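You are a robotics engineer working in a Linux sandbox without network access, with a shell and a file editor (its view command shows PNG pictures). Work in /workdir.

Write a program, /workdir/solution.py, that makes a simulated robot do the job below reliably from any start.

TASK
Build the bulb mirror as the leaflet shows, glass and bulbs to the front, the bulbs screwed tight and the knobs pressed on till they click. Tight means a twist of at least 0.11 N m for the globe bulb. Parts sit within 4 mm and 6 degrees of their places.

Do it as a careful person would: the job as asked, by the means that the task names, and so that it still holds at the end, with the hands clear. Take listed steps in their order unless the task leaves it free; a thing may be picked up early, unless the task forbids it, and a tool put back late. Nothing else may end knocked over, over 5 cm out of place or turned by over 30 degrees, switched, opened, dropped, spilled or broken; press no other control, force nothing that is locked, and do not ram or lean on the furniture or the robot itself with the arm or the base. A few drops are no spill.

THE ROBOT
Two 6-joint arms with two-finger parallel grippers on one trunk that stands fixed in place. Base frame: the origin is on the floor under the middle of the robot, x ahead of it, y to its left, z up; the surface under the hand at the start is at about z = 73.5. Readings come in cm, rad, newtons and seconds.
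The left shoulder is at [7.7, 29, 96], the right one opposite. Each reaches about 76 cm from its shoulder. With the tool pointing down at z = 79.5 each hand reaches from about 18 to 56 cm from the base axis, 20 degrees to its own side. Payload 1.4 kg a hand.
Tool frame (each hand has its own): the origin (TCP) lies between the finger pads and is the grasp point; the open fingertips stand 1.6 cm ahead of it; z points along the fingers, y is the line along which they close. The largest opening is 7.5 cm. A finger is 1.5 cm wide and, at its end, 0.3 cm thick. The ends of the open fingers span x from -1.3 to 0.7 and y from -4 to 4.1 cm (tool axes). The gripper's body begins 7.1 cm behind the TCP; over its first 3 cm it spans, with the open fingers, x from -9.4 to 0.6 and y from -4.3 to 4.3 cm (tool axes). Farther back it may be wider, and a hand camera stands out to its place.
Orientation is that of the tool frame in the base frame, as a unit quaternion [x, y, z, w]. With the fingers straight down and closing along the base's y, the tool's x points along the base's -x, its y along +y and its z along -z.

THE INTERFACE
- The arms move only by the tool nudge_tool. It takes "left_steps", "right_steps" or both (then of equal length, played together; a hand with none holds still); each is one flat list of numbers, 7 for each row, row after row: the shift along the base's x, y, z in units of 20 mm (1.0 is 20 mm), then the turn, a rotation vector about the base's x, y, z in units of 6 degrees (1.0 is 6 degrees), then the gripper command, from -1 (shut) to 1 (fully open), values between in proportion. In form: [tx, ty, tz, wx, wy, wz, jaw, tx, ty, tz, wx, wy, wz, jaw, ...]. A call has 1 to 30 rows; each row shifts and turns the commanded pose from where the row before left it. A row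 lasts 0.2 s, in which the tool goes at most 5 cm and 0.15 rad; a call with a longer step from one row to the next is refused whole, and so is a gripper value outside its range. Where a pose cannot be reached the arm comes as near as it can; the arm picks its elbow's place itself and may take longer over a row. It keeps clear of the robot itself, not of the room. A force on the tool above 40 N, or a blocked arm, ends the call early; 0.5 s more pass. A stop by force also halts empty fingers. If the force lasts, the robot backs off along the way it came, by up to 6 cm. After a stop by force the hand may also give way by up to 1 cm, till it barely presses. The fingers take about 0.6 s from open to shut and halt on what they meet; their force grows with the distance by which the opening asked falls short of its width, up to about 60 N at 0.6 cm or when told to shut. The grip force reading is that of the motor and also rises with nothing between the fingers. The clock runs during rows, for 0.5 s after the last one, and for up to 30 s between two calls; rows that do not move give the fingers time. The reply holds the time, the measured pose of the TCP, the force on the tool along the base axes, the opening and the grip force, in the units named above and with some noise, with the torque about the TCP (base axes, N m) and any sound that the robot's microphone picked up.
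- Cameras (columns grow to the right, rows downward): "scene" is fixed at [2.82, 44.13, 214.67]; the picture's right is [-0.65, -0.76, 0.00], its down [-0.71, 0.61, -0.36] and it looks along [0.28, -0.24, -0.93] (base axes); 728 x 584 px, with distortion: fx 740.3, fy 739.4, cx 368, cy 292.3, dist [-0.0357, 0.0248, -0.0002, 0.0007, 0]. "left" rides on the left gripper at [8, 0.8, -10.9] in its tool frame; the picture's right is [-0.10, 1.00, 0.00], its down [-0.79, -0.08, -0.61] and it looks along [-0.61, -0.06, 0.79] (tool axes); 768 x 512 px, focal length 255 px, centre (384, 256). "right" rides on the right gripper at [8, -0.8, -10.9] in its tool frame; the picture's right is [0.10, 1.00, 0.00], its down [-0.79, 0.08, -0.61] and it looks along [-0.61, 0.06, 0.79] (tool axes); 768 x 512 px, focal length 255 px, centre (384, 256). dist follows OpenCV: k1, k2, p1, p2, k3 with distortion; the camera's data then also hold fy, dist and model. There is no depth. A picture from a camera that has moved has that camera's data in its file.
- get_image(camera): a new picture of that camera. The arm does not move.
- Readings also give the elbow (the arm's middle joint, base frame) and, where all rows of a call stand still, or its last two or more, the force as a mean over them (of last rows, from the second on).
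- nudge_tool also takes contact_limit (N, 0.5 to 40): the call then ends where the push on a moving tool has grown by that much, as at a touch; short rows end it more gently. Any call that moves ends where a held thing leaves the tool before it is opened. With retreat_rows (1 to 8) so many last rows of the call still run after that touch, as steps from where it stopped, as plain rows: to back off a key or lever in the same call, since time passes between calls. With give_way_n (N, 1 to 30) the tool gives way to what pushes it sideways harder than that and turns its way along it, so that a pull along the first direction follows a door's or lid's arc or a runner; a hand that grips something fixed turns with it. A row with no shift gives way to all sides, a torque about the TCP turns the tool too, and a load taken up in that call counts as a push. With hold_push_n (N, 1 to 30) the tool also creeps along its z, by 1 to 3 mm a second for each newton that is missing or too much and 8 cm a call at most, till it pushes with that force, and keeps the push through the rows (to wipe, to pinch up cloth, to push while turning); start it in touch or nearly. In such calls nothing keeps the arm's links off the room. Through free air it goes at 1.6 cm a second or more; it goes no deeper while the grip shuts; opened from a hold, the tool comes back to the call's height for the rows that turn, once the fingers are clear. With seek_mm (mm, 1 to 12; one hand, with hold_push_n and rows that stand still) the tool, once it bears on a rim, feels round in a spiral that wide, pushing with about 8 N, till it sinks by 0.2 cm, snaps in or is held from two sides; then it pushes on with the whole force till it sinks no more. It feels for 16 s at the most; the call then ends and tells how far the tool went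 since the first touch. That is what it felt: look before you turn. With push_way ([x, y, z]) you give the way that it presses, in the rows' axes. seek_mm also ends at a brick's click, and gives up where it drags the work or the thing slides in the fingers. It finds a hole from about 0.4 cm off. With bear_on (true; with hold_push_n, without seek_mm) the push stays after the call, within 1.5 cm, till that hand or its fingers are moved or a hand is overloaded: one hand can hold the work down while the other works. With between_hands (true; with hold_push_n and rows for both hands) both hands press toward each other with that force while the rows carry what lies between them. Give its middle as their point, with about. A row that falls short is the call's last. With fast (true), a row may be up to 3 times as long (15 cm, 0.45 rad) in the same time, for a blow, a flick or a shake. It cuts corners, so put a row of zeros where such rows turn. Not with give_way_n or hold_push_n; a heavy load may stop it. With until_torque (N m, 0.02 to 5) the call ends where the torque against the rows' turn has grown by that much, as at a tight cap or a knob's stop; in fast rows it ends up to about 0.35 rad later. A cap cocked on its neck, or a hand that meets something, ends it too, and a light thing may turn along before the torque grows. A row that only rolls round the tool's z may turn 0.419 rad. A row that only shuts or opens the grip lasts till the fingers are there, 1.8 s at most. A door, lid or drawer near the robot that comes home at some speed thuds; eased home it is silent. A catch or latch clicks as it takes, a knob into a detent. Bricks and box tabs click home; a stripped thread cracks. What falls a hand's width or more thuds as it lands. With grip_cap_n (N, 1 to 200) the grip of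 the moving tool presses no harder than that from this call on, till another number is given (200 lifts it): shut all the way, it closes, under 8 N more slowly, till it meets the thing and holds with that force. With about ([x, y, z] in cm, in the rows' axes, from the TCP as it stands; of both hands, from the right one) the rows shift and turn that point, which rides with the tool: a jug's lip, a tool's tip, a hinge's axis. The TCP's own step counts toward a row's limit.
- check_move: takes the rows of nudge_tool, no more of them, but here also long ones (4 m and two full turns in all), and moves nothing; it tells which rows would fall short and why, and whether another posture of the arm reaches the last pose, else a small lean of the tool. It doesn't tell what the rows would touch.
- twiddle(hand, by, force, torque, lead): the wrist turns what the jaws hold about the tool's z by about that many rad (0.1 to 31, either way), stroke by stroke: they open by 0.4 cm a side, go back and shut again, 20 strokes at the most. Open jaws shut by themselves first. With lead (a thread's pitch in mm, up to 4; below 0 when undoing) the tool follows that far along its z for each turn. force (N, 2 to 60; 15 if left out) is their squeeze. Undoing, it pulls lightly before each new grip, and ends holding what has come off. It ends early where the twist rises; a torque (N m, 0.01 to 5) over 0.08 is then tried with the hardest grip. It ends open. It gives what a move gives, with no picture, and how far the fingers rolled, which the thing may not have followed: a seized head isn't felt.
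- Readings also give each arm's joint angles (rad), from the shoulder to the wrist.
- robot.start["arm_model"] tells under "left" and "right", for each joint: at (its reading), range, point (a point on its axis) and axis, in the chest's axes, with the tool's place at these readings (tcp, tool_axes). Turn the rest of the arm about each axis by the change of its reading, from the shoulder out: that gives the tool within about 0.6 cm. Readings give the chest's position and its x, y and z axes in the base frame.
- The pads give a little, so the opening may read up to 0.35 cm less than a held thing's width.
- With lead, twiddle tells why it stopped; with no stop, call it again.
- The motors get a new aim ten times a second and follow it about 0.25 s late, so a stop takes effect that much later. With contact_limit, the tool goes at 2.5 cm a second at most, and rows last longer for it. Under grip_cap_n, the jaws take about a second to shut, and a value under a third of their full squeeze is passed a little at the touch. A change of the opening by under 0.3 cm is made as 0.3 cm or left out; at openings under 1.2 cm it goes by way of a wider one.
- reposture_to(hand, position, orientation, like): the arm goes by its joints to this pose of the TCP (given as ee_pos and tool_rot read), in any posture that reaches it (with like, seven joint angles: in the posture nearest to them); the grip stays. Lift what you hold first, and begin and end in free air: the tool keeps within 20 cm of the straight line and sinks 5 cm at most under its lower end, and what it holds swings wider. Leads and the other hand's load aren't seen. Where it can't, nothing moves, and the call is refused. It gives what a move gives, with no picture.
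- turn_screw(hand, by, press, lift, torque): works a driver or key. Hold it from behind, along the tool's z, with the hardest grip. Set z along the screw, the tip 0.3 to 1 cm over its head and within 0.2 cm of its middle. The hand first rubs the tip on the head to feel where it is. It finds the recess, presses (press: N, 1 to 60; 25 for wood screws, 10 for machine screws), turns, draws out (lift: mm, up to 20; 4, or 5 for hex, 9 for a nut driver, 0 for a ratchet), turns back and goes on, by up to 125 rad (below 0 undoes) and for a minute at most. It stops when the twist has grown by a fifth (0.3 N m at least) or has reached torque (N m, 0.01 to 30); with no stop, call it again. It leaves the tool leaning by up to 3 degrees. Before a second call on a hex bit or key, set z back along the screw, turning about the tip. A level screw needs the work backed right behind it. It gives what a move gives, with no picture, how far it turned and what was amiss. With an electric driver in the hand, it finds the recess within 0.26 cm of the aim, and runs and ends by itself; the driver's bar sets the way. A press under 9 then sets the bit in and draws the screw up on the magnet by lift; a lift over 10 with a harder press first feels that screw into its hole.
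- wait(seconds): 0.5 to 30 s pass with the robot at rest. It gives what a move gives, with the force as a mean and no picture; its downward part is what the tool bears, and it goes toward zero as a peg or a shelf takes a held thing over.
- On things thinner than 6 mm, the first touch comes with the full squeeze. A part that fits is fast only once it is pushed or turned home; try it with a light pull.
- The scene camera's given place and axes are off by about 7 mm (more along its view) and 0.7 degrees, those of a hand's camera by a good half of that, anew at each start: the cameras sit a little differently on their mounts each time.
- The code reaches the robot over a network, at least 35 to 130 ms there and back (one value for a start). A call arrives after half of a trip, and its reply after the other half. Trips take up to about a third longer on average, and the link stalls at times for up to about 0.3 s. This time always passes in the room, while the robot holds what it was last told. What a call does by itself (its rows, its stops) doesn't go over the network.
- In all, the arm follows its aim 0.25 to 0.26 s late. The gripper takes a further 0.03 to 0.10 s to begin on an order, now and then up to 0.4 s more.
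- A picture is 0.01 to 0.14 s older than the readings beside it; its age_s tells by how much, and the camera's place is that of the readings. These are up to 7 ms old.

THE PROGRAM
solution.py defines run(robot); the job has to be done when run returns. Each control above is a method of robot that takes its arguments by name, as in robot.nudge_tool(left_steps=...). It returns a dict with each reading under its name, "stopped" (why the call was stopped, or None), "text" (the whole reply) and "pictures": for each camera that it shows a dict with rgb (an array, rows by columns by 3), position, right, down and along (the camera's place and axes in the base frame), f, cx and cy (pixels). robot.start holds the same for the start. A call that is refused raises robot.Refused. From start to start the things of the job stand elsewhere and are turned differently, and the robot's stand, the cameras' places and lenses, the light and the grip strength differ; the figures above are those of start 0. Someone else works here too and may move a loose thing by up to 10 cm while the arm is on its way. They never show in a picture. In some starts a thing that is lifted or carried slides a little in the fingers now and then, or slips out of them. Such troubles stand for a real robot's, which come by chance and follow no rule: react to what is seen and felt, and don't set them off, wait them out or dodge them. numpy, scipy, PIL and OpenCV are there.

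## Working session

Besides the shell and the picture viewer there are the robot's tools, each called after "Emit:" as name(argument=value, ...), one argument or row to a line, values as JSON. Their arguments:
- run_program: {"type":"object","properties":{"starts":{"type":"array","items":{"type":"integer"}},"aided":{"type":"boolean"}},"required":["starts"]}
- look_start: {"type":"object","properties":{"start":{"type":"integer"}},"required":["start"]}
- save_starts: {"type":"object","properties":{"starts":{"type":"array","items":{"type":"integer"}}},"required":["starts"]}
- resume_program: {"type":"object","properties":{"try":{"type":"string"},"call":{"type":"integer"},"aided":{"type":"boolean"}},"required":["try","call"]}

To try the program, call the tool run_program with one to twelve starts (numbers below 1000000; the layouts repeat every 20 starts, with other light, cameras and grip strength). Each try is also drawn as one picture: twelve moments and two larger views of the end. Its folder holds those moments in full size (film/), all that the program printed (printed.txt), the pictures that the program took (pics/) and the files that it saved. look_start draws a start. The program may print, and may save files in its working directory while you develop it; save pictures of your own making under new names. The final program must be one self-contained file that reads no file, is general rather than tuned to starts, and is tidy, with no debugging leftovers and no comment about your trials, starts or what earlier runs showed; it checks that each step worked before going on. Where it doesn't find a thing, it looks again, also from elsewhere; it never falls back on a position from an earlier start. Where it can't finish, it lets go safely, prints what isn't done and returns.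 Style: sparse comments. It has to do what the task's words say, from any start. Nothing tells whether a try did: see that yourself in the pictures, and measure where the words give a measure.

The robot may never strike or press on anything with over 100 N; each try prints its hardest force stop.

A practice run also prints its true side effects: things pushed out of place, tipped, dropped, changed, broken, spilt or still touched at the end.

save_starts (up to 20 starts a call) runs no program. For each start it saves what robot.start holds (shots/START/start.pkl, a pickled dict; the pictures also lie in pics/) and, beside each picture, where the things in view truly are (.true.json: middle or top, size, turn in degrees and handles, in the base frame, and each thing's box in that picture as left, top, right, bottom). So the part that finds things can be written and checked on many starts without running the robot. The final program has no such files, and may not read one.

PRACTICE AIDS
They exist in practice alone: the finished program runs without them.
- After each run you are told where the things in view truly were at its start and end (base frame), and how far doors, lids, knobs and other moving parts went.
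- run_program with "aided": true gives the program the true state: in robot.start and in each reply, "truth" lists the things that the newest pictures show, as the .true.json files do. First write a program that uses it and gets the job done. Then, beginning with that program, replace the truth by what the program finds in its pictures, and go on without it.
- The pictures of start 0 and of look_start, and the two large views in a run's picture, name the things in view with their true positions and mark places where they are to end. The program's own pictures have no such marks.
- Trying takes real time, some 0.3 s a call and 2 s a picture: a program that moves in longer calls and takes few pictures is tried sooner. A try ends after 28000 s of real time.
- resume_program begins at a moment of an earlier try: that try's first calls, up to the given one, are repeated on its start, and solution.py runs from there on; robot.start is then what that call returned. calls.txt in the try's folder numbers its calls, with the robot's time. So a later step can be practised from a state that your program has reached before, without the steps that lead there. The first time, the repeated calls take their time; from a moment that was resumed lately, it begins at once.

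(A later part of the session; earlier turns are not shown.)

```bash
cd /workdir; cat src/i_hands.py src/j_fit.py
```

```text
# ---------------------------------------------------------------- looking, picking and moving things

class Lost(Failed):
    """A thing is not where it was believed to be."""

    def __init__(self, thing, dropped=False):
        super().__init__(f'the {thing.kind} ' + ('has slipped from the fingers' if dropped else 'is not where it was'))
        self.thing, self.dropped = thing, dropped


GRIP = {'post': 55, 'rail': 55, 'pane': 55, 'bulb': 20, 'knob': 55, 'finial': 25}


def centred(local, thing):
    """A part's pose in the hand once the pads have squared it up."""
    axes = local[:3, :3]
    k = abs(axes[1]).argmax()
    if thing.kind not in SMALL:
        twist = np.cross(axes[:, k] * np.sign(axes[1, k]), Y)
    else:
        twist = np.zeros(3) if thing.kind == 'bulb' else np.cross(axes[:, 2], unit(axes[:, 2] * (1, 0, 1)))
    local = exp6(np.r_[0, 0, 0, twist]) @ local
    return move(-Y * apply(local, centre_of(thing))[1]) @ local


def around(T, radius, heights):
    angle, z = grid(np.arange(8) * np.pi / 4, heights)
    return apply(T, np.c_[radius * np.cos(angle), radius * np.sin(angle), z])


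class Hands(Planner):
    """Skills of the two hands."""

    def note(self, *words):
        pass

    def send(self, arm, path, **options):
        through = super().send(arm, path, **options)
        for hand in self.belief.arms:
            thing = self.held(hand)
            if thing and hand.gap < max(HANDLING[thing.kind].widths.min() - 0.7, 0.08):
                self.belief.put(thing, None, thing.pose(), spread(3, 30))
                raise Lost(thing, dropped=True)
        return through

    def sighted(self, view, thing, shifts=()):
        """Whether a thing shows in a picture, if need be after allowing for shifts (what, how much, about where)."""
        found = view.matches.get(thing)
        for shift in shifts:
            if found is None or found.good:
                break
            before = self.belief.P.copy()
            self.belief.loosen(*shift)
            found = self.belief.match(view, thing)
            if found and found.good and found.score > 0.5:
                self.belief.update(*found.measurement)
                view.matches.update(self.belief.observe(view))
            else:
                self.belief.P = before
            found = view.matches.get(thing)
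        return bool(found and found.good)

    def spot(self, arm, thing):
        """Looks at a thing that lies on the table or is held."""
        if isinstance(thing.parent, Arm):
            shifts = [(thing, spread((k, 0.02, k), (1, 8 * k, 1)), EYE) for k in (0.25, 0.7)]
        else:
            shifts = [(t, spread((k, k, 0.03), (0.2, 0.2, 4 * k))) for k in (0.4, 1.2) for t in (thing.parent, thing) if t]
            if thing.kind == 'bulb' and thing.parent:
                shifts = [(thing, spread(0.02, (12, 12, 0)), thing.local @ PIVOT)] + shifts[::2]
        return self.sighted(self.look(arm), thing, shifts)

    def sweep_boxes(self, arm, sweep):
        load = self.held(arm)
        return np.vstack([arm.boxes(q, 1) for q in sweep] + [load.boxes(arm.pose(q) @ load.local) for q in sweep if load])

    def watch(self, arm, points, sweep=(), near=(13, 24), rate=None):
        """Brings the arm's camera to bear on points, clear of the other arm's coming poses (joint readings)."""
        boxes = np.vstack([self.obstacles(arm)] + ([self.sweep_boxes(self.other(arm), sweep)] if len(sweep) else []))
        q, seen, eye = vantages(self, arm, points, boxes, self.obstacles(arm, sight=True), near)
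        if not len(q) or seen.max() == 0:
            return False
        sight = eye - points.mean(0)
        score = 3 * seen / seen.max() - norm(sight) / 12 - abs(q - arm.q).max(1) / 4 + (rate(unit(sight)) if rate else 0)
        for k in np.argsort(-score)[:3]:
            try:
                self.go(arm, q[k])
                return True
            except Blocked:
                continue
        return False

    def park(self, arm):
        self.go(arm, tool((27, 42 * arm.side, 104), 20 * arm.side, 15))

    def make_way(self, arm, sweep):
        """Takes an idle arm out of the space that the other one is about to use."""
        if self.clearance(arm, arm.q, self.sweep_boxes(self.other(arm), sweep))[0] < 2.5 and not self.held(arm):
            self.park(arm)

    def travel(self, arm, T):
        """Moves a hand through free space, with the idle one out of its way."""
        if not joint_room(arm.solve(T)) > 1.5:
            raise Blocked(f'a place lies out of the {arm.name} arm\'s reach')
        self.make_way(self.other(arm), subdivide(arm.q, arm.solve(T), 15 * DEG)[1:])
        try:
            self.go(arm, T)
        except Blocked:
            if self.held(self.other(arm)):
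                raise
            self.park(self.other(arm))
            self.go(arm, T)

    def close_in(self, arm, thing, grasp, opening):
        """Brings the open fingers round a thing, looking on the way."""
        self.grip(arm, opening)
        self.travel(arm, thing.pose() @ grasp @ move(0, 0, -4))
        for back in (4, 2.4):
            expected = thing.pose() @ grasp
            if not self.spot(arm, thing) and back == 4:
                raise Lost(thing)
            if norm(difference(thing.pose() @ grasp, expected)[:3]) > 0.6:
                self.step(arm, thing.pose() @ grasp @ move(0, 0, -back))
            self.step(arm, thing.pose() @ grasp @ move(0, 0, -2.4 * (back == 4)))
        if norm(difference(thing.pose() @ grasp, arm.pose())[:3]) > 0.15:
            self.step(arm, thing.pose() @ grasp)

    def clasp(self, arm, thing, width):
        """Shuts the fingers on a part."""
        if not max(width - 0.5, 0.08) < self.grip(arm, 0, grip_cap_n=GRIP[thing.kind]) < width + 0.35:
            self.let_go(arm, max(width, arm.gap))
            raise Lost(thing)
        local = centred(inv(arm.pose()) @ thing.pose(), thing)
        self.belief.put(thing, arm, local, spread((0.12, 0.04, 0.12), (0.6, 2, 0.6)), EYE)

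    def seize(self, arm, thing, index):
        how = HANDLING[thing.kind]
        self.close_in(arm, thing, how.grasps[index], how.widths[index] + SPARE[thing.kind])
        self.note('grasp', arm, thing, thing.pose() @ how.grasps[index])
        self.clasp(arm, thing, how.widths[index])

    def pick(self, arm, thing, index):
        self.belief.respin(thing, HANDLING[thing.kind].twins[rate_picks(self, arm, thing)[:, index].argmax()])
        self.seize(arm, thing, index)
        thing.origin = thing.pose()
        arm.anchor()
        self.line(arm, move(Z * LIFT) @ arm.pose(), 0.8)
        self.spot(arm, thing)

    def let_go(self, arm, width, back=3.5):
        self.grip(arm, width + 0.9)
        arm.anchor()
        self.line(arm, arm.pose() @ move(0, 0, -back), 1.0)

    def hand_over(self, arm, thing, merit):
        """The other hand fetches a part and passes it to this one; gives this hand's grasp."""
        how, giver = HANDLING[thing.kind], self.other(arm)
        i, j, meeting = self.plan_handover(thing, arm, merit, rate_picks(self, giver, thing).max(0) - how.costs)
        self.pick(giver, thing, i)
        self.travel(giver, meeting @ inv(thing.local))
        self.spot(giver, thing)
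        self.seize(arm, thing, j)
        self.let_go(giver, how.widths[i], 4)
        self.spot(arm, thing)
        return j

    def put_down(self, arm, thing, pose):
        """Lowers a part until it stands, and lets go."""
        self.travel(arm, move(Z * 2.5) @ pose @ inv(thing.local))
        self.spot(arm, thing)
        self.step(arm, move(Z * 0.9) @ pose @ inv(thing.local))
        self.press(arm, thing, lambda: pose, 2.5)
        self.relax(arm)
        self.belief.put(thing, None, move(*thing.pose()[:2, 3], pose[2, 3]) @ frame(pose[:3, :3], np.zeros(3)),
                        spread((0.4, 0.4, 0.05), (0.3, 0.3, 2)))
        self.let_go(arm, arm.gap + 0.2)

    def relay(self, arm, thing, merit=None, avoid=()):
        carries = rate_picks(self, arm, thing).max(0) - HANDLING[thing.kind].costs
        index, pose = self.plan_relay(thing, arm, carries, merit, avoid)
        self.pick(arm, thing, index)
        self.put_down(arm, thing, pose)

    def fetch(self, arm, thing, merit):
        """Gets a part into a grasp of merit; gives that grasp's index."""
        for _ in range(3):
            ease = rate_picks(self, arm, thing).max(0)
            score = merit + np.where(ease > 0, ease / 2, -20)
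            if score.max() > (-2 if thing.kind == 'rail' else max(merit.max() - 0.5, -2)):
                break
            if thing.kind not in SMALL:
                try:
                    return self.hand_over(arm, thing, merit)
                except NoPlan:
                    break
            self.relay(arm, thing, merit)
        if score.max() < -2:
            raise NoPlan(f'the {thing.kind} cannot be gripped as it has to be')
        self.pick(arm, thing, score.argmax())
        return score.argmax()

    def look_over(self, arm, thing, near=(16, 28)):
        """Takes a good look at a thing from somewhere else."""
        probes = thing.shape.probes
        points = apply(thing.pose(), probes[:: len(probes) // 20 + 1, :3])
        self.watch(arm, np.vstack([points + Z * (0.3 + probes[0, 3]), around(move(points.mean(0)), 2.5, [1.5])]),
                   near=near, rate=lambda u: u[:, 2] + 0.3 * self.belief.rng.normal(size=len(u)))
        return self.spot(arm, thing)

    def haul(self, arm, hold, way):
        """Slides what the hand grips along the table, making up for the arm's give; gives where it ends."""
        arm.brace()
        rest = arm.force[2]
        for poses in np.array_split(way, len(way) // 5 + 1) + [way[-1:]] * 4:
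            here = level(arm.pose() @ inv(hold))
            left = difference(way[-1], here)
            if norm(left[:2]) < 0.35 and abs(left[5]) < 1.5 * DEG or norm(arm.force) > 24:
                break
            lift = move(Z * np.clip((arm.force[2] - rest + 1) / 25, -0.15, 0.3))
            arm.anchor()
            moved = self.trace(arm, lift @ poses @ inv(here) @ arm.pose(), 1.2)
            self.note('haul', left, arm.force, arm.torque, arm.gap)
            if not moved:
                break
        self.relax(arm)
        return level(arm.pose() @ inv(hold))

    def drag(self, thing, way):
        """Slides the base or a tray along the table, as far along the way as one grip allows."""
        arm, handle, width, count = self.choose_handle(thing, way)
        self.note('drag', arm.name, count, len(way))
        self.make_way(self.other(arm), arm.solve(way[:count:4] @ handle))
        self.close_in(arm, thing, handle, width + 1.3)
        if not max(width - 0.5, 0.05) < self.grip(arm, 0, grip_cap_n=55) < width + 0.4:
            self.let_go(arm, width + 0.3)
            raise Lost(thing)
        hold = inv(thing.pose()) @ arm.pose()
        self.belief.put(thing, None, self.haul(arm, hold, way[1:count]), spread((0, 0, 0.05), 0.2))
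        self.belief.loosen(thing, spread((0.5, 0.5, 0), (0, 0, 4)), move(arm.pose()[:3, 3]))
        self.let_go(arm, width + 0.3, 4)
        if not self.spot(arm, thing) and not self.look_over(arm, thing, (22, 32)):
            raise Lost(thing)

    def miss(self, thing, goal):
        """How far a held part's leading points lie beside their way home, and how far above home."""
        keys = HANDLING[thing.kind].keys
        offsets = apply(inv(goal) @ thing.pose(), keys) - keys
        return norm(offsets[:, :2]).max(), offsets[:, 2].mean()

    def carry_to(self, arm, thing, T, **options):
        tip = apply(thing.local, HANDLING[thing.kind].keys.mean(0))
        return self.step(arm, T @ inv(thing.local), tip, 0.25 if thing.kind in ('pane', 'rail') else 0.6, **options)

    def press(self, arm, thing, goal, light, hard=None, floor=-1.2):
        """Feeds a part home until it resists with light newtons, or with hard ones once it is nearly there."""
        stroke, axis = HANDLING[thing.kind].stroke, goal()[:3, 2]
        rest, push, stiffness, self.sounds = arm.force @ axis, 0, 15, []
        arm.brace()
        for _ in range(40):
            height = self.miss(thing, goal())[1]
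            limit = hard if hard and height < stroke - 0.35 else light
            if push > limit or height < floor:
                break
            stride = 0.35 if height > stroke - 0.9 else np.clip(height - 0.5, 0.3, 2.5)
            stride = min(stride, height - floor + 0.1)
            if push > 4:
                stride = np.clip(min(limit + 2 - push, 7) / stiffness, 0.12, 0.4)
            moved = self.carry_to(arm, thing, goal() @ move(0, 0, height - stride))
            stiffness = max(15, 0.7 * stiffness, (arm.force @ axis - rest - push) / stride)
            push = arm.force @ axis - rest
            self.note('press', arm, thing, goal(), push)
            if self.heard('snap', 'click') or not moved:
                break


# ---------------------------------------------------------------- fitting parts

class Fitter(Hands):
    """Puts held parts into their seats."""

    def jostle(self):
        """Allows for the mirror having shifted a little under the hand."""
        self.belief.loosen(self.base, spread((0.08, 0.08, 0), (0, 0, 0.4)))
        for thing in self.mirror():
            if thing is not self.base:
                self.belief.loosen(thing, spread((0.02, 0.02, 0.01), 0.1))

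    def mirror_seen(self):
        """Whether the newest picture shows the mirror, perhaps a little off its place."""
        shifts = [(self.base, spread((k, k, 0), (0, 0, 4 * k))) for k in (0.3, 1.0)]
        parts = [t for t in self.mirror() if t in self.view.matches and t.kind in ('base', 'post', 'rail')]
        return any(self.view.matches[t].good for t in parts) or any(self.sighted(self.view, t, shifts) for t in parts)

    def orient(self, arm, seat, thing):
        """Picks the best of the alike ways for a held part to sit; gives the degrees that a bulb can then be turned."""
        ease = self.rate_seat(arm, seat, grasp=inv(thing.local))
        if ease.max() < 0:
            ease = self.rate_seat(arm, seat)[:, [norm((seat.how.grasps - inv(thing.local)).reshape(-1, 16)).argmin()]]
        length, end = (v[0] for v in longest_run(ease > 0))
        if length < (4 if thing.kind == 'bulb' else 1):
            raise NoPlan(f'the {thing.kind} cannot be fitted as it is held')
        spare = max(length - 11, 0) // 2
        self.belief.respin(thing, inv(seat.how.twins[end - spare if thing.kind == 'bulb' else ease.argmax()]))
        return 15 * min(length - 1, 10)

    def line_up(self, arm, seat, thing):
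        """Holds a part just clear of its seat and squares it up in the pictures of both hands; gives the onlooker."""
        how, viewer = seat.how, self.other(arm)
        host = seat.hosts[0].thing if seat.hosts else self.base
        slipped = spread((0.06, 0.01, 0.06), (0.2, 1, 0.2))

        def at(height):
            return self.seat_pose(seat) @ move(0, 0, how.stroke + height)

        self.travel(arm, at(2.0) @ inv(thing.local))
        self.belief.loosen(thing, slipped, EYE)
        self.spot(arm, thing)
        seen = self.mirror_seen()
        sweep = arm.solve(at(np.linspace(-how.stroke, 2, 4)) @ inv(thing.local))
        sweep = [*sweep, arm.solve(at(-how.stroke) @ inv(thing.local) @ move(0, 0, -4))]
        if thing.kind == 'bulb':
            sweep += list(arm.solve(at(0) @ rz(-np.arange(30, 151, 30)) @ inv(thing.local)))
        sweep = [q for q in sweep if joint_room(q) > 0]
        keys = how.keys if thing.kind in ('pane', 'rail') else how.keys.mean(0)[None]
        self.carry_to(arm, thing, at(1.2))
        for key in keys[np.argsort(-norm(apply(at(0), keys) - viewer.shoulder[:3, 3]))]:
            R = at(0)[:3, :3]
            doubt = R.T @ self.belief.doubt(thing, host, apply(at(0), key)) @ R
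            weak = R[:, :2] @ np.linalg.eigh(doubt[:2, :2])[1][:, 1]
            slope = 0.5 if thing.kind in ('post', 'pane') else 0.15
            watching = self.watch(viewer, around(at(0) @ move(key), 2.2, (0.2, 1.6)), sweep,
                                  rate=lambda u: -2 * abs(u @ R[:, 2] - slope) - 1.5 * abs(u @ weak))
            if watching:
                self.spot(viewer, thing)
                seen = self.mirror_seen() or seen
            self.note('seen', arm, thing, self.seat_pose(seat))
        if not seen:
            raise Lost(self.base)
        if not watching:
            self.make_way(viewer, sweep)
        self.carry_to(arm, thing, at(0.7))
        self.look(arm)
        if watching:
            self.spot(viewer, thing)
        for _ in range(4):
            self.carry_to(arm, thing, at(0.3))
            self.note('near', arm, thing, self.seat_pose(seat))
            if self.miss(thing, self.seat_pose(seat))[0] < (0.13 if thing.kind in SMALL else 0.1):
                break
        return viewer if watching else arm

    def swing(self, arm, hub, degrees, **options):
        """Turns the hand about a hub's z, following the thread; gives the degrees made and whether it got there."""
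        arm.anchor()
        before, a = arm.pose(), np.linspace(0, degrees, int(abs(degrees) / 2) + 2)[1:]
        through = self.trace(arm, hub @ rz(a) @ move(0, 0, a / 360 * PITCH) @ inv(hub) @ before, **options)
        return abs(difference(arm.pose(), before)[3:] @ hub[:3, 2]) / DEG, through

    def start_thread(self, arm, seat, bulb, viewer, span):
        """Feeds a bulb up to the thread and gives it a first stroke; tells whether that went as it should."""
        start = TURNS * PITCH
        self.press(arm, bulb, lambda: self.seat_pose(seat), 2.8, floor=start - 0.5)
        if self.miss(bulb, self.seat_pose(seat))[1] > start + 0.3:
            self.relax(arm)
            return False
        hub = frame(self.seat_pose(seat)[:3, :3], bulb.pose()[:3, 3])
        angle, _ = self.swing(arm, hub, -span, speed=2.5, until_torque=0.3)
        self.note('first', arm, bulb, self.seat_pose(seat), angle)
        if angle < 40:
            self.swing(arm, hub, angle + 10, speed=2.5)
            return False
        arm.anchor()
        self.line(arm, move(hub[:3, 2] * np.clip(arm.force @ hub[:3, 2] / 12, 0, 0.35)) @ arm.pose())
        self.belief.loosen(bulb, spread((0.1, 0.02, 0.1), 2), EYE)
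        self.jostle()
        self.spot(viewer, bulb)
        self.note('started', arm, bulb, self.seat_pose(seat))
        if self.miss(bulb, self.seat_pose(seat))[1] < start + 0.25:
            return True
        self.swing(arm, hub, angle + 10, speed=2.5)
        return False

    def has_caught(self, arm, seat, bulb, viewer):
        """Whether a bulb that has been let go stays straight; one that sags is gripped again."""
        self.jostle()
        self.belief.loosen(bulb, spread(0, (5, 5, 0)), bulb.local @ PIVOT)
        for eye in {arm, viewer}:
            self.look(eye)
        sag = norm(apply(inv(self.seat_pose(seat)), bulb.pose()[:3, 3])[:2])
        self.note('released', arm, bulb, self.seat_pose(seat), sag * 10)
        return sag < 0.3

    def tighten(self, arm, seat, bulb, viewer, grasp, span):
        """Screws a bulb in until the twist has stopped strokes running; gives False, holding it, if it never caught."""
        turned, stops = span, 0
        for stroke in range(26):
            self.grip(arm, 2 * BULB_RADIUS + 1.0)
            if stroke < 2 and not self.has_caught(arm, seat, bulb, viewer):
                self.step(arm, frame(arm.pose()[:3, :3], bulb.pose()[:3, 3]))
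                self.clasp(arm, bulb, 2 * BULB_RADIUS)
                return False
            hub = frame(self.seat_pose(seat)[:3, :3], bulb.pose()[:3, 3])
            now = heading((inv(hub) @ arm.pose() @ inv(grasp))[:3, 0])
            arm.anchor()
            self.trace(arm, hub @ rz(np.linspace(now, 0, int(abs(now) / 2) + 3)[1:]) @ grasp, 3.6)
            if stroke < 1 or norm(arm.force) > 4:
                self.sighted(self.look(arm), bulb, [(bulb, spread(0.15, 0.2))])
                hub = frame(self.seat_pose(seat)[:3, :3], bulb.pose()[:3, 3])
            if norm(difference(hub @ grasp, arm.pose())[:3]) > 0.17:
                self.step(arm, hub @ grasp)
            squeeze = GRIP['bulb'] + (12 if turned > 540 * TURNS else 0)
            if abs(self.grip(arm, 0, grip_cap_n=squeeze) - 2 * BULB_RADIUS) > 0.6:
                self.let_go(arm, 2 * BULB_RADIUS)
                raise Lost(bulb)
            angle, through = self.swing(arm, hub, -span, speed=1.5 if stops else 3.2, until_torque=0.2 + 0.04 * stops)
            self.note('stroke', stroke, round(angle), round(turned + angle), through, arm.force @ hub[:3, :3], arm.gap)
            advance = min(angle, max(360 * TURNS - turned, 0)) / 360 * PITCH
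            bulb.local, turned = bulb.local @ move(0, 0, -advance), turned + angle
            stops = 0 if through else stops + 1 if angle < 45 else 1
            if stops >= (2 if turned > 270 * TURNS else 4):
                return True
        self.let_go(arm, 2 * BULB_RADIUS)
        raise Failed('a bulb does not get tight')

    def fix(self, seat, thing, height=0.0):
        home = inv(self.base.pose()) @ self.seat_pose(seat) @ move(0, 0, height)
        self.belief.put(thing, self.base, home, spread((0.04, 0.04, 0.15), (0.6, 0.6, 0.5)), home)
        seat.thing = thing

    def insert(self, arm, seat, thing, viewer, span):
        """Slides or screws a lined-up part home; tells whether it got there."""
        if thing.kind == 'bulb':
            if not self.start_thread(arm, seat, thing, viewer, span):
                return False
            grasp = frame(inv(thing.local)[:3, :3], np.zeros(3))
            self.fix(seat, thing, (TURNS - span / 360) * PITCH)
            return self.tighten(arm, seat, thing, viewer, grasp, span)
        self.press(arm, thing, lambda: self.seat_pose(seat), 4, 36 if thing.kind == 'knob' else 7)
        self.relax(arm)
        if thing.kind == 'knob':
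            home = self.heard('snap', 'click')
        else:
            self.belief.loosen(thing, spread((0.15, 0.02, 0.15), (0.6, 2, 0.6)), EYE)
            self.jostle()
            self.spot(viewer, thing)
            home = self.miss(thing, self.seat_pose(seat))[1] < 0.4
        self.note('pressed', arm, thing, self.seat_pose(seat))
        if home:
            self.fix(seat, thing)
        return home

    def withdraw(self, arm, seat, thing):
        goal = self.seat_pose(seat)
        arm.anchor()
        self.line(arm, move(goal[:3, 2] * (seat.how.stroke + 2 - self.miss(thing, goal)[1])) @ arm.pose(), 0.8)
        self.belief.loosen(thing, spread((0.1, 0.02, 0.1), (1, 3, 1)), EYE)
        self.jostle()
        self.spot(arm, thing)

    def fit(self, arm, seat, thing):
        """Puts a held part into its seat, lets go and sees that it stays."""
        for _ in range(4):
            span = self.orient(arm, seat, thing)
            viewer = self.line_up(arm, seat, thing)
            self.note('lined up')
            if self.insert(arm, seat, thing, viewer, span):
                break
            self.withdraw(arm, seat, thing)
        else:
            raise Failed(f'the {thing.kind} does not go in')
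        self.let_go(arm, arm.gap + 0.1 + 0.2 * (thing.kind == 'bulb'))
        seat.done = True
        self.jostle()
        if not any(self.in_seat(self.look(eye), seat) for eye in (arm, viewer)):
            raise Lost(thing)
        self.note('left', arm, thing, self.base.pose() @ seat.local)

    def in_seat(self, view, seat):
        thing = seat.thing
        seen = self.sighted(view, thing, [(thing, spread((0.1, 0.1, 0.5), 1), thing.local)])
        return seen and max(self.miss(thing, self.seat_pose(seat))) < 0.45
```

```bash
cd /workdir; cat src/f_find.py src/k_build.py
```

```text
# ---------------------------------------------------------------- finding things

WHITE, WARM, DARK = range(3)
CONTRAST = (0.06, 0.08, 0.3)
CELL = 0.3


def border(tint, height, half_x, half_y, reach, centre=(0, 0)):
    """Four rows of spots inside a rectangle that have more of a tint than their partners outside."""
    sides = []
    for out, half, other in ((X, half_x, half_y), (Y, half_y, half_x), (-X, half_x, half_y), (-Y, half_y, half_x)):
        spots = centre + out[:2] * half + out[1::-1] * np.linspace(-0.7, 0.7, int(min(other + 1, 7)))[:, None] * other
        sides.append((tint, height, spots - out[:2] * reach, spots + out[:2] * reach))
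    return sides


def blob(tint, height, inner, outer):
    out = rz(np.arange(0, 360, 30))[:, :2, 0]
    return [(tint, height, part * inner, part * outer) for part in np.split(out, 2)]


def dots(tint, height, centres, offsets):
    """Spots that have more of a tint than the places at the offsets from them."""
    centres, offsets = np.array(centres, float), np.array(offsets, float)
    return [(tint, height, np.repeat(centres, len(offsets), 0), (centres[:, None] + offsets).reshape(-1, 2))]


def swapped(sides):
    return [(tint, height, outer, inner) for tint, height, inner, outer in sides]


class Pattern:
    """How a thing looks from above, the ways in which it can lie there, and the scores that prove it."""

    def __init__(self, sides, yaws, rests, least, fit):
        self.sides, self.yaws, self.rests, self.least, self.fit = sides, yaws, np.array(rests), least, fit

    def scan(self, view, low, high):
        """The best places of the pattern between two corners of the table, as rows of score, x, y and yaw."""
        camera, margin = view.arm.camera(), int(max(norm(np.vstack(s[2:])).max() for s in self.sides) / CELL) + 2
        x, y = (np.arange(a - margin * CELL, b + margin * CELL, CELL) for a, b in zip(low, high))
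        maps = {}
        for tint, height in {side[:2] for side in self.sides}:
            uv, depth = project(camera, np.stack(np.broadcast_arrays(x[:, None], y, TABLE + height), 2))
            hidden = (depth < 2) | (depth > 70) | (sample(view.mask, uv) > 0)
            maps[tint, height] = np.where(hidden, np.float32('nan'), sample(view.tint(tint), uv) / CONTRAST[tint])
        rows, columns = len(x) - 2 * margin, len(y) - 2 * margin
        best, best_yaw = np.full((rows, columns), -1, np.float32), np.zeros((rows, columns))
        for yaw in self.yaws:
            means = []
            for tint, height, *spots in self.sides:
                total, seen = 0, maps[tint, height]
                for (i, j), (k, m) in np.rint(np.stack(spots, 1) @ rz(yaw)[:2, :2].T / CELL).astype(int) + margin:
                    step = seen[i:i + rows, j:j + columns] - seen[k:k + rows, m:m + columns]
                    total = total + cv2.patchNaNs(step / (abs(step) + 1), 0.1)
                means.append(total / len(spots[0]))
            score = 0.7 * np.mean(means, 0) + 0.3 * np.min(means, 0)
            best_yaw[score > best] = yaw
            best = np.maximum(best, score)
        best = cv2.GaussianBlur(best, (0, 0), 1)
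        i, j = np.nonzero((best == cv2.dilate(best, np.ones((7, 7)))) & (best > self.least))
        places = np.c_[best[i, j], x[i + margin], y[j + margin], best_yaw[i, j]]
        return places[np.argsort(-places[:, 0])]


def patterns():
    half_turn, full_turn, facing = np.arange(0, 180, 3), np.arange(0, 360, 4), np.arange(-132, -47, 3)
    rim = swapped(border(WARM, 1.2, 13, 16, 1.1))
    card = border(WARM, 1.85, 9.9, 6.25, 0.8, (0, -1.75)) + border(WARM, 2.6, 11.2, 1.7, 0.8, (0, 11.5))[::2]
    nests = dots(WHITE, 5.0, np.array(NESTS)[:, :2, 3], [(-3.3, 0), (3.3, 0)])
    rail = border(WHITE, 3.4, 12.3, 1.8, 0.6) + swapped(dots(WHITE, 4.3, [(-4, 0), (4, 0)], [(-2.8, 0), (2.8, 0)]))
    post = border(WHITE, 3.4, 1.8, 9.1, 0.6) + swapped(dots(WHITE, 4.3, [(0, -2.3), (0, 5.3)], [(0, -2.8), (0, 2.6)]))
    return {'bulb tray': [Pattern(rim[::2] + card + nests * 2, facing, [EYE], 0.36, 0.48)],
            'base': [Pattern(border(WHITE, BASE_TOP, 14.5, 6, 0.9), half_turn, rz([0, 180]), 0.5, 0.72)],
            'frame tray': [Pattern(rim, facing, [EYE], 0.4, 0.72)],
            'rail': [Pattern(rail, half_turn, [move(0, 0, 1.5) @ rx(-90)], 0.53, 0.64)],
            'post': [Pattern(post, full_turn, [move(0, -9.1, 1.5) @ rx(-90)], 0.5, 0.63)],
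            'knob': [Pattern(blob(DARK, 2.1, 1.1, 2.7), [0], [EYE], 0.45, 0.78)],
            'finial': [Pattern(blob(WARM, 2.4, 0.5, 2.2), [0], [EYE], 0.66, 0.6)],
            'bulb': [Pattern(blob(WHITE, 5.0, 1.3, 3.0), [0], [move(0, 0, 4.58)], 0.5, 0.7)]}


PATTERNS = patterns()


class Finder(Rig):
    """Finds things of which the place isn't known."""

    def __init__(self, robot):
        super().__init__(robot)
        self.area = np.array([(15, -62), (72, 76)], float)
        self.bulb_tray, self.base, self.frame_tray = map(self.belief.add, ('bulb tray', 'base', 'frame tray'))

    def loose(self, *kinds):
        return [t for t in self.belief.things if t.known and t.parent in (None, self.bulb_tray) and t.kind in kinds]

    def floor_at(self, points):
        """Height of the table, or of a tray's floor, under points."""
        height = np.full(np.shape(points)[:-1], TABLE)
        for tray in self.loose('frame tray', 'bulb tray'):
            height += TRAY_FLOOR * (abs(apply(inv(tray.pose()), points)[..., :2]) < (13, 16)).all(-1)
        return height

    def suppose(self, view, thing, pose, centre):
        """Takes a thing to lie where the picture suggests; its place is tied to the camera's errors."""
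        belief = self.belief
        belief.put(thing, None, pose, spread((8, 8, 0.06), (0.3, 0.3, 15)), move(centre))
        sight = unit(centre - view.arm.camera()[:3, 3])
        A = np.vstack([np.c_[np.eye(3) - np.outer(sight, sight), np.zeros((3, 3))] / 0.3, np.r_[0, 0, 0, sight] / 0.035])
        A = A @ adjoint(move(-centre) @ pose)
        belief.update(belief.relative(thing, view.arm), A.T @ A, np.zeros(6))

    def candidates(self, view, thing, low, high):
        """Rows of merit, pose and centre of the ways in which a thing may lie in a picture."""
        belief, eye, options = self.belief, view.arm.camera()[:3, 3], []
        flat = thing.kind.endswith('tray')
        tall = np.vstack([TRUNK] + [t.boxes()[5 * t.kind.endswith('tray'):] for t in belief.things if t.known and not flat])
        before = belief.P.copy(), thing.parent, thing.local
        for pattern in PATTERNS[thing.kind]:
            tried = 0
            for score, x, y, yaw in pattern.scan(view, low, high)[:30]:
                centre = np.array([x, y, TABLE + pattern.sides[0][1]])
                poses = move(x, y, TABLE if flat else self.floor_at(centre)) @ rz(yaw) @ pattern.rests
                poses = poses[room_for(poses, thing.shape.probes, tall) > -0.7]
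                if tried == 4 or not len(poses) or blocked(eye, centre[None], tall, np.zeros(len(tall)))[0]:
                    continue
                tried += 1
                for pose in poses:
                    self.suppose(view, thing, pose, centre)
                    found = belief.match(view, thing)
                    belief.P, thing.known = before[0].copy(), False
                    if found and found.good and found.score > pattern.fit:
                        shift = move(*(pose[:3, :3] @ found.twist[:3])[:2] * (thing.kind in SMALL), 0)
                        if room_for(shift @ pose, thing.shape.probes, tall) > -0.7:
                            options.append((score + found.score, shift @ pose, apply(shift, centre)))
        thing.parent, thing.local = before[1:]
        return options

    def find(self, view, thing):
        """Searches a picture for a thing."""
        eye = view.arm.camera()[:2, 3]
        low, high = np.maximum(self.area[0], eye - 45), np.minimum(self.area[1], eye + 45)
        options = self.candidates(view, thing, low, high) if (high - low > 1).all() else []
        if options:
            self.suppose(view, thing, *max(options, key=lambda option: option[0])[1:])
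            for _ in range(2):
                view.matches.update(self.belief.observe(view, [thing]))
        return bool(options)


# ---------------------------------------------------------------- the job

OVERVIEWS = [(29, 36, 103, 5, 12, 0), (30, 12, 102, -25, 12, 0), (34, 24, 103, -10, 24, 0), (38, 14, 98, -25, 6, -45),
             (33, 46, 98, 20, 5, -30), (26, 28, 99, 0, 5, 0), (36, 40, 102, 10, 24, 20)]


class Builder(Fitter):
    """Works through the leaflet."""

    def __init__(self, robot):
        super().__init__(robot)
        self.tray_home, self.placed = None, False

    def overview(self):
        """Finds the trays and the base from high above."""
        large = [self.bulb_tray, self.base, self.frame_tray]
        self.hazards = [fixed_box((17, -100, 0), (150, 100, TABLE + 17.5)), fixed_box((55, -100, 0), (150, 100, 140))]
        for arm in self.belief.arms:
            self.look_at_fingers(View(arm, self.robot.start['pictures'][arm.name]['rgb']))
            self.park(arm)
        for k, (x, y, z, yaw, pitch, roll) in enumerate(OVERVIEWS):
            for arm in self.belief.arms:
                self.travel(arm, tool((x, y * arm.side + 4, z), yaw * arm.side, pitch, roll * arm.side))
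                view = self.picture(arm)
                self.look_at_fingers(view)
                self.belief.observe(view)
                for thing in large:
                    if not thing.known and self.find(view, thing) and thing is self.bulb_tray:
                        self.unpack(view)
                self.note('overview', view)
            if k and all(thing.known for thing in large):
                self.hazards = []
                return
        raise Failed(f'the {next(thing.kind for thing in large if not thing.known)} is nowhere to be seen')

    def unpack(self, view):
        """The bulbs and the pane come in holders on their tray."""
        self.belief.put(self.belief.add('pane'), self.bulb_tray, PANE_SLOT, spread((0.25, 0.1, 0.05), (0.7, 0.2, 0.3)))
        for nest in NESTS:
            bulb = self.belief.add('bulb')
            self.belief.put(bulb, self.bulb_tray, nest, spread(0.08, (1.5, 1.5, 0)), nest @ PIVOT)
        self.belief.observe(view, self.group(self.bulb_tray))

    def survey(self):
        """Finds all parts. The arms keep to the strip of table that the trays take up."""
        self.overview()
        (x, right, _), left = self.bulb_tray.pose()[:3, 3], self.frame_tray.pose()[1, 3]
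        self.front_edge, self.middle = x - 17, (left + right) / 2
        self.area = np.array([(x - 18, right - 24), (x + 20, left + 22)])
        self.room = np.array([TABLE_BOX, fixed_box((0, -100, 0), (30, 100, 30), move(x + 20.5, 0, TABLE) @ ry(30)),
                              fixed_box((x + 28, -100, 105), (150, 100, 140))])
        for tray, kinds, spot in ((self.frame_tray, ('rail', 'post', 'post'), (0, 0, 0)),
                                  (self.frame_tray, ('finial', 'finial'), (6, -10, 0)),
                                  (self.bulb_tray, ('knob', 'knob'), (0, -9, 0))):
            self.seek([self.belief.add(kind) for kind in kinds], apply(tray.pose(), spot), 30)
        for arm in self.belief.arms:
            self.look_over(arm, self.base, (22, 32))

    def seek(self, wanted, near, radius, height=6):
        """Searches the table for things, outward from a place and from ever new viewpoints."""
        cells = np.stack(grid(*[np.arange(a + 2, b, 3) for a, b in self.area.T], [TABLE + 3.5]), 1)
        need = np.exp(-norm(cells[:, :2] - near[:2]) / 10)
        self.hazards = [fixed_box((-radius, -radius, 0), (radius, radius, height), move(*near[:2], TABLE))]
        try:
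            for _ in range(12):
                target = cells[need.argmax()]
                arm = min(self.free_arms(), key=lambda a: norm(a.shoulder[:3, 3] - target) + self.belief.rng.normal(0, 4))
                reach = 8 if wanted[0].kind in SMALL else 13
                self.watch(arm, cells[norm(cells - target) < reach], near=(14 + reach, 22 + reach), rate=lambda u: 2 * u[:, 2])
                view = self.look(arm)
                for thing in wanted:
                    if not thing.known and not self.find(view, thing):
                        break
                else:
                    return True
                uv, depth = project(view.arm.camera(), cells)
                need[(sample(view.mask, uv) == 0) & (depth > 0) & (depth < 35)] *= 0.3
                need[norm(cells - target) < 5] *= 0.5
            return False
        finally:
            self.hazards = []

    def back_off(self):
        """Opens the empty hands and draws them out of tight places."""
        for arm in self.free_arms():
            if arm.jaw < -0.9:
                self.grip(arm, arm.gap + 1.2)
            arm.anchor()
            ways = [move(Z * up) @ arm.pose() @ move(0, 0, -back) for up, back in ((0, 0), (0, 4), (4, 0), (3, 3), (7, 2))]
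            free = self.clearance(arm, arm.solve(np.array(ways)), self.obstacles(arm))
            if free[0] < 2 and free.max() > free[0] + 0.5:
                self.line(arm, ways[free.argmax()])

    def recover(self, thing, dropped):
        """Finds a thing again that was moved or has fallen."""
        seat = next((seat for seat in self.seats if seat.thing is thing), None)
        place, group = thing.pose()[:3, 3], self.group(thing)
        thing.known = not dropped
        self.back_off()
        arm = min(self.free_arms(), key=lambda a: norm(a.shoulder[:3, 3] - place))
        for _ in range(0 if dropped else 1 + bool(seat) + (thing.kind not in PATTERNS)):
            if self.look_over(arm, thing):
                if seat and not (seat.done and self.in_seat(self.view, seat)):
                    seat.done, seat.thing = False, None
                    self.belief.put(thing, None, thing.pose(), spread(0.1, 1))
                return
        if seat:
            seat.done, seat.thing = False, None
        for member in group:
            member.known = False
        if thing.kind not in PATTERNS or not self.seek([thing], place, 14, 27 if len(group) > 1 else 6):
            raise Failed(f'the {thing.kind} cannot be found')
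        for member in group:
            member.known = True

    def slide(self, thing, goal, way_to, slack=1.2):
        for _ in range(5):
            left = difference(goal, thing.pose())
            way = None if norm(left[:2]) < slack and abs(left[5]) < 4 * DEG else way_to(goal)
            if way is None:
                break
            self.drag(thing, way)

    def move_tray(self, goal):
        """Slides the bulb tray straight along its length, with all that stands on it."""
        tray = self.bulb_tray
        for thing in self.loose('knob', 'finial'):
            local = inv(tray.pose()) @ thing.pose()
            if (abs(local[:2, 3]) < (13, 16)).all():
                self.belief.put(thing, tray, local, spread((0.3, 0.3, 0.03), 0.2))
        for _ in range(2):
            start = level(tray.pose())
            shift = apply(inv(start), goal[:3, 3])[1]
            if abs(shift) > 1.0:
                self.drag(tray, start @ move(0, np.linspace(0, shift, int(abs(shift) / 0.6) + 2), 0))

    def relocate(self, seat):
        """Moves the base to where the hands can work on it, clearing small parts out of its way."""
        way = self.choose_stand([s for s in self.seats[self.seats.index(seat):]])
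        self.note('stand', way[-1][:2, 3], heading(way[-1][:3, 1]))
        swept = [self.base.boxes(T) for T in way]
        for thing in self.loose('knob', 'finial'):
            if room_for(thing.pose(), thing.shape.probes, np.vstack(swept)) < 0.8:
                arm = max(self.free_arms(), key=lambda a: (rate_picks(self, a, thing) - HANDLING[thing.kind].costs).max())
                self.relay(arm, thing, avoid=swept)
        self.slide(self.base, way[-1], lambda goal: self.drag_way(goal, []))
        self.placed = True

    def fill(self, seat):
        """Does one step of the leaflet, from whatever state the last attempt has left."""
        for arm in self.belief.arms:
            if self.held(arm):
                try:
                    return self.fit(arm, seat, self.held(arm))
                except NoPlan:
                    self.put_back(arm)
        if not self.loose(seat.kind):
            raise Failed(f'a {seat.kind} is missing')
        if not self.seats[2].done and (pull := self.tray_pull()):
            self.tray_home = self.bulb_tray.pose() if self.tray_home is None else self.tray_home
            self.move_tray(self.bulb_tray.pose() @ move(0, -min(pull, 11.5 - self.tray_offset()), 0))
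        choice = self.choose_part(seat) if self.placed else None
        for _ in range(2):
            if choice is None:
                self.relocate(seat)
                choice = self.choose_part(seat)
        if choice is None:
            raise NoPlan(f'no hand can fit the {seat.kind}')
        thing, arm, merit = choice
        self.note('seat', self.seats.index(seat), seat.kind, arm.name)
        self.fetch(arm, thing, merit)
        self.note('fetched')
        self.fit(arm, seat, thing)

    def tray_offset(self):
        return 0 if self.tray_home is None else norm(difference(self.bulb_tray.pose(), self.tray_home)[:2])

    def put_back(self, arm):
        """Lays a held part down where it came from, or on a free spot."""
        thing, rng = self.held(arm), self.belief.rng
        how, poses = HANDLING[thing.kind], [thing.origin]
        if thing.kind not in ('pane', 'bulb'):
            spots = np.c_[rng.uniform(self.area[0] + 4, self.area[1] - 4, (300, 2)), np.zeros(300)]
            spots[:, 2] = self.floor_at(spots)
            poses += list(move(spots) @ rz(rng.uniform(0, 360, 300)) @ PATTERNS[thing.kind][0].rests[0])
        boxes = self.obstacles(arm, other_arm=False)
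        free = room_for(move(Z * 0.5) @ np.array(poses), thing.shape.probes, boxes) > 0.3
        poses = (np.array(poses)[free | (np.arange(len(poses)) == 0)][:, None] @ how.twins).reshape(-1, 4, 4)
        T = poses @ inv(thing.local)
        ease = comfort(self, arm, stack(T, move(Z * 2.5) @ T, T @ move(0, 0, -3.5)), boxes, arm.gap + 1.2)
        if ease.max() < 0:
            raise NoPlan(f'there is no place to put the {thing.kind} down')
        self.put_down(arm, thing, poses[(ease > 0).argmax()])

    def persist(self, task, done, tries=7):
        """Repeats a task, dealing with what went wrong, until it is done."""
        lost = None
        for _ in range(tries):
            try:
                if lost:
                    thing, dropped, lost = lost.thing, lost.dropped, None
                    self.recover(thing, dropped)
                if not done():
                    task()
            except Lost as trouble:
                lost = trouble
                self.note('trouble', trouble)
            except Failed as trouble:
                self.note('trouble', trouble)
                self.back_off()
            if done() and not lost:
                return True
        return False

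    def inspect(self):
        """Looks the finished mirror over; raises Lost for a part that isn't in its place."""
        unseen = [seat for seat in self.seats if seat.done]
        for k in range(6):
            if k > 1 and not unseen:
                return
            arm = self.belief.arms[k % 2]
            points = [apply(self.seat_pose(s), Z * (1 if s.kind in SMALL else 2)) for s in unseen or self.seats]
            front = -self.base.pose()[:3, 1]
            self.watch(arm, np.array(points) + 2.5 * front, near=(22, 32), rate=lambda u: u @ front)
            view = self.look(arm)
            unseen = [seat for seat in unseen if not self.in_seat(view, seat)]
        if unseen:
            raise Lost(unseen[0].thing)

    def build(self):
        self.survey()
        self.note('surveyed')
        self.assemble()

    def assemble(self):
        for _ in range(2):
            for seat in self.seats:
                if not self.persist(lambda: self.fill(seat), lambda: seat.done) and seat.kind not in SMALL:
                    return
                if self.seats[2].done:
                    self.persist(lambda: self.move_tray(self.tray_home), lambda: self.tray_offset() < 2, 2)
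                self.note('done')
            self.persist(self.inspect, lambda: False, 1)
            if all(seat.done for seat in self.seats):
                return

    def stand_down(self):
        """Puts down what is held and takes the hands clear."""
        for arm in self.belief.arms:
            self.persist(lambda: self.put_back(arm), lambda: not self.held(arm), 2)
        self.persist(lambda: self.move_tray(self.tray_home), lambda: self.tray_offset() < 2, 2)
        for arm in self.free_arms():
            try:
                self.park(arm)
            except Failed:
                self.back_off()
```

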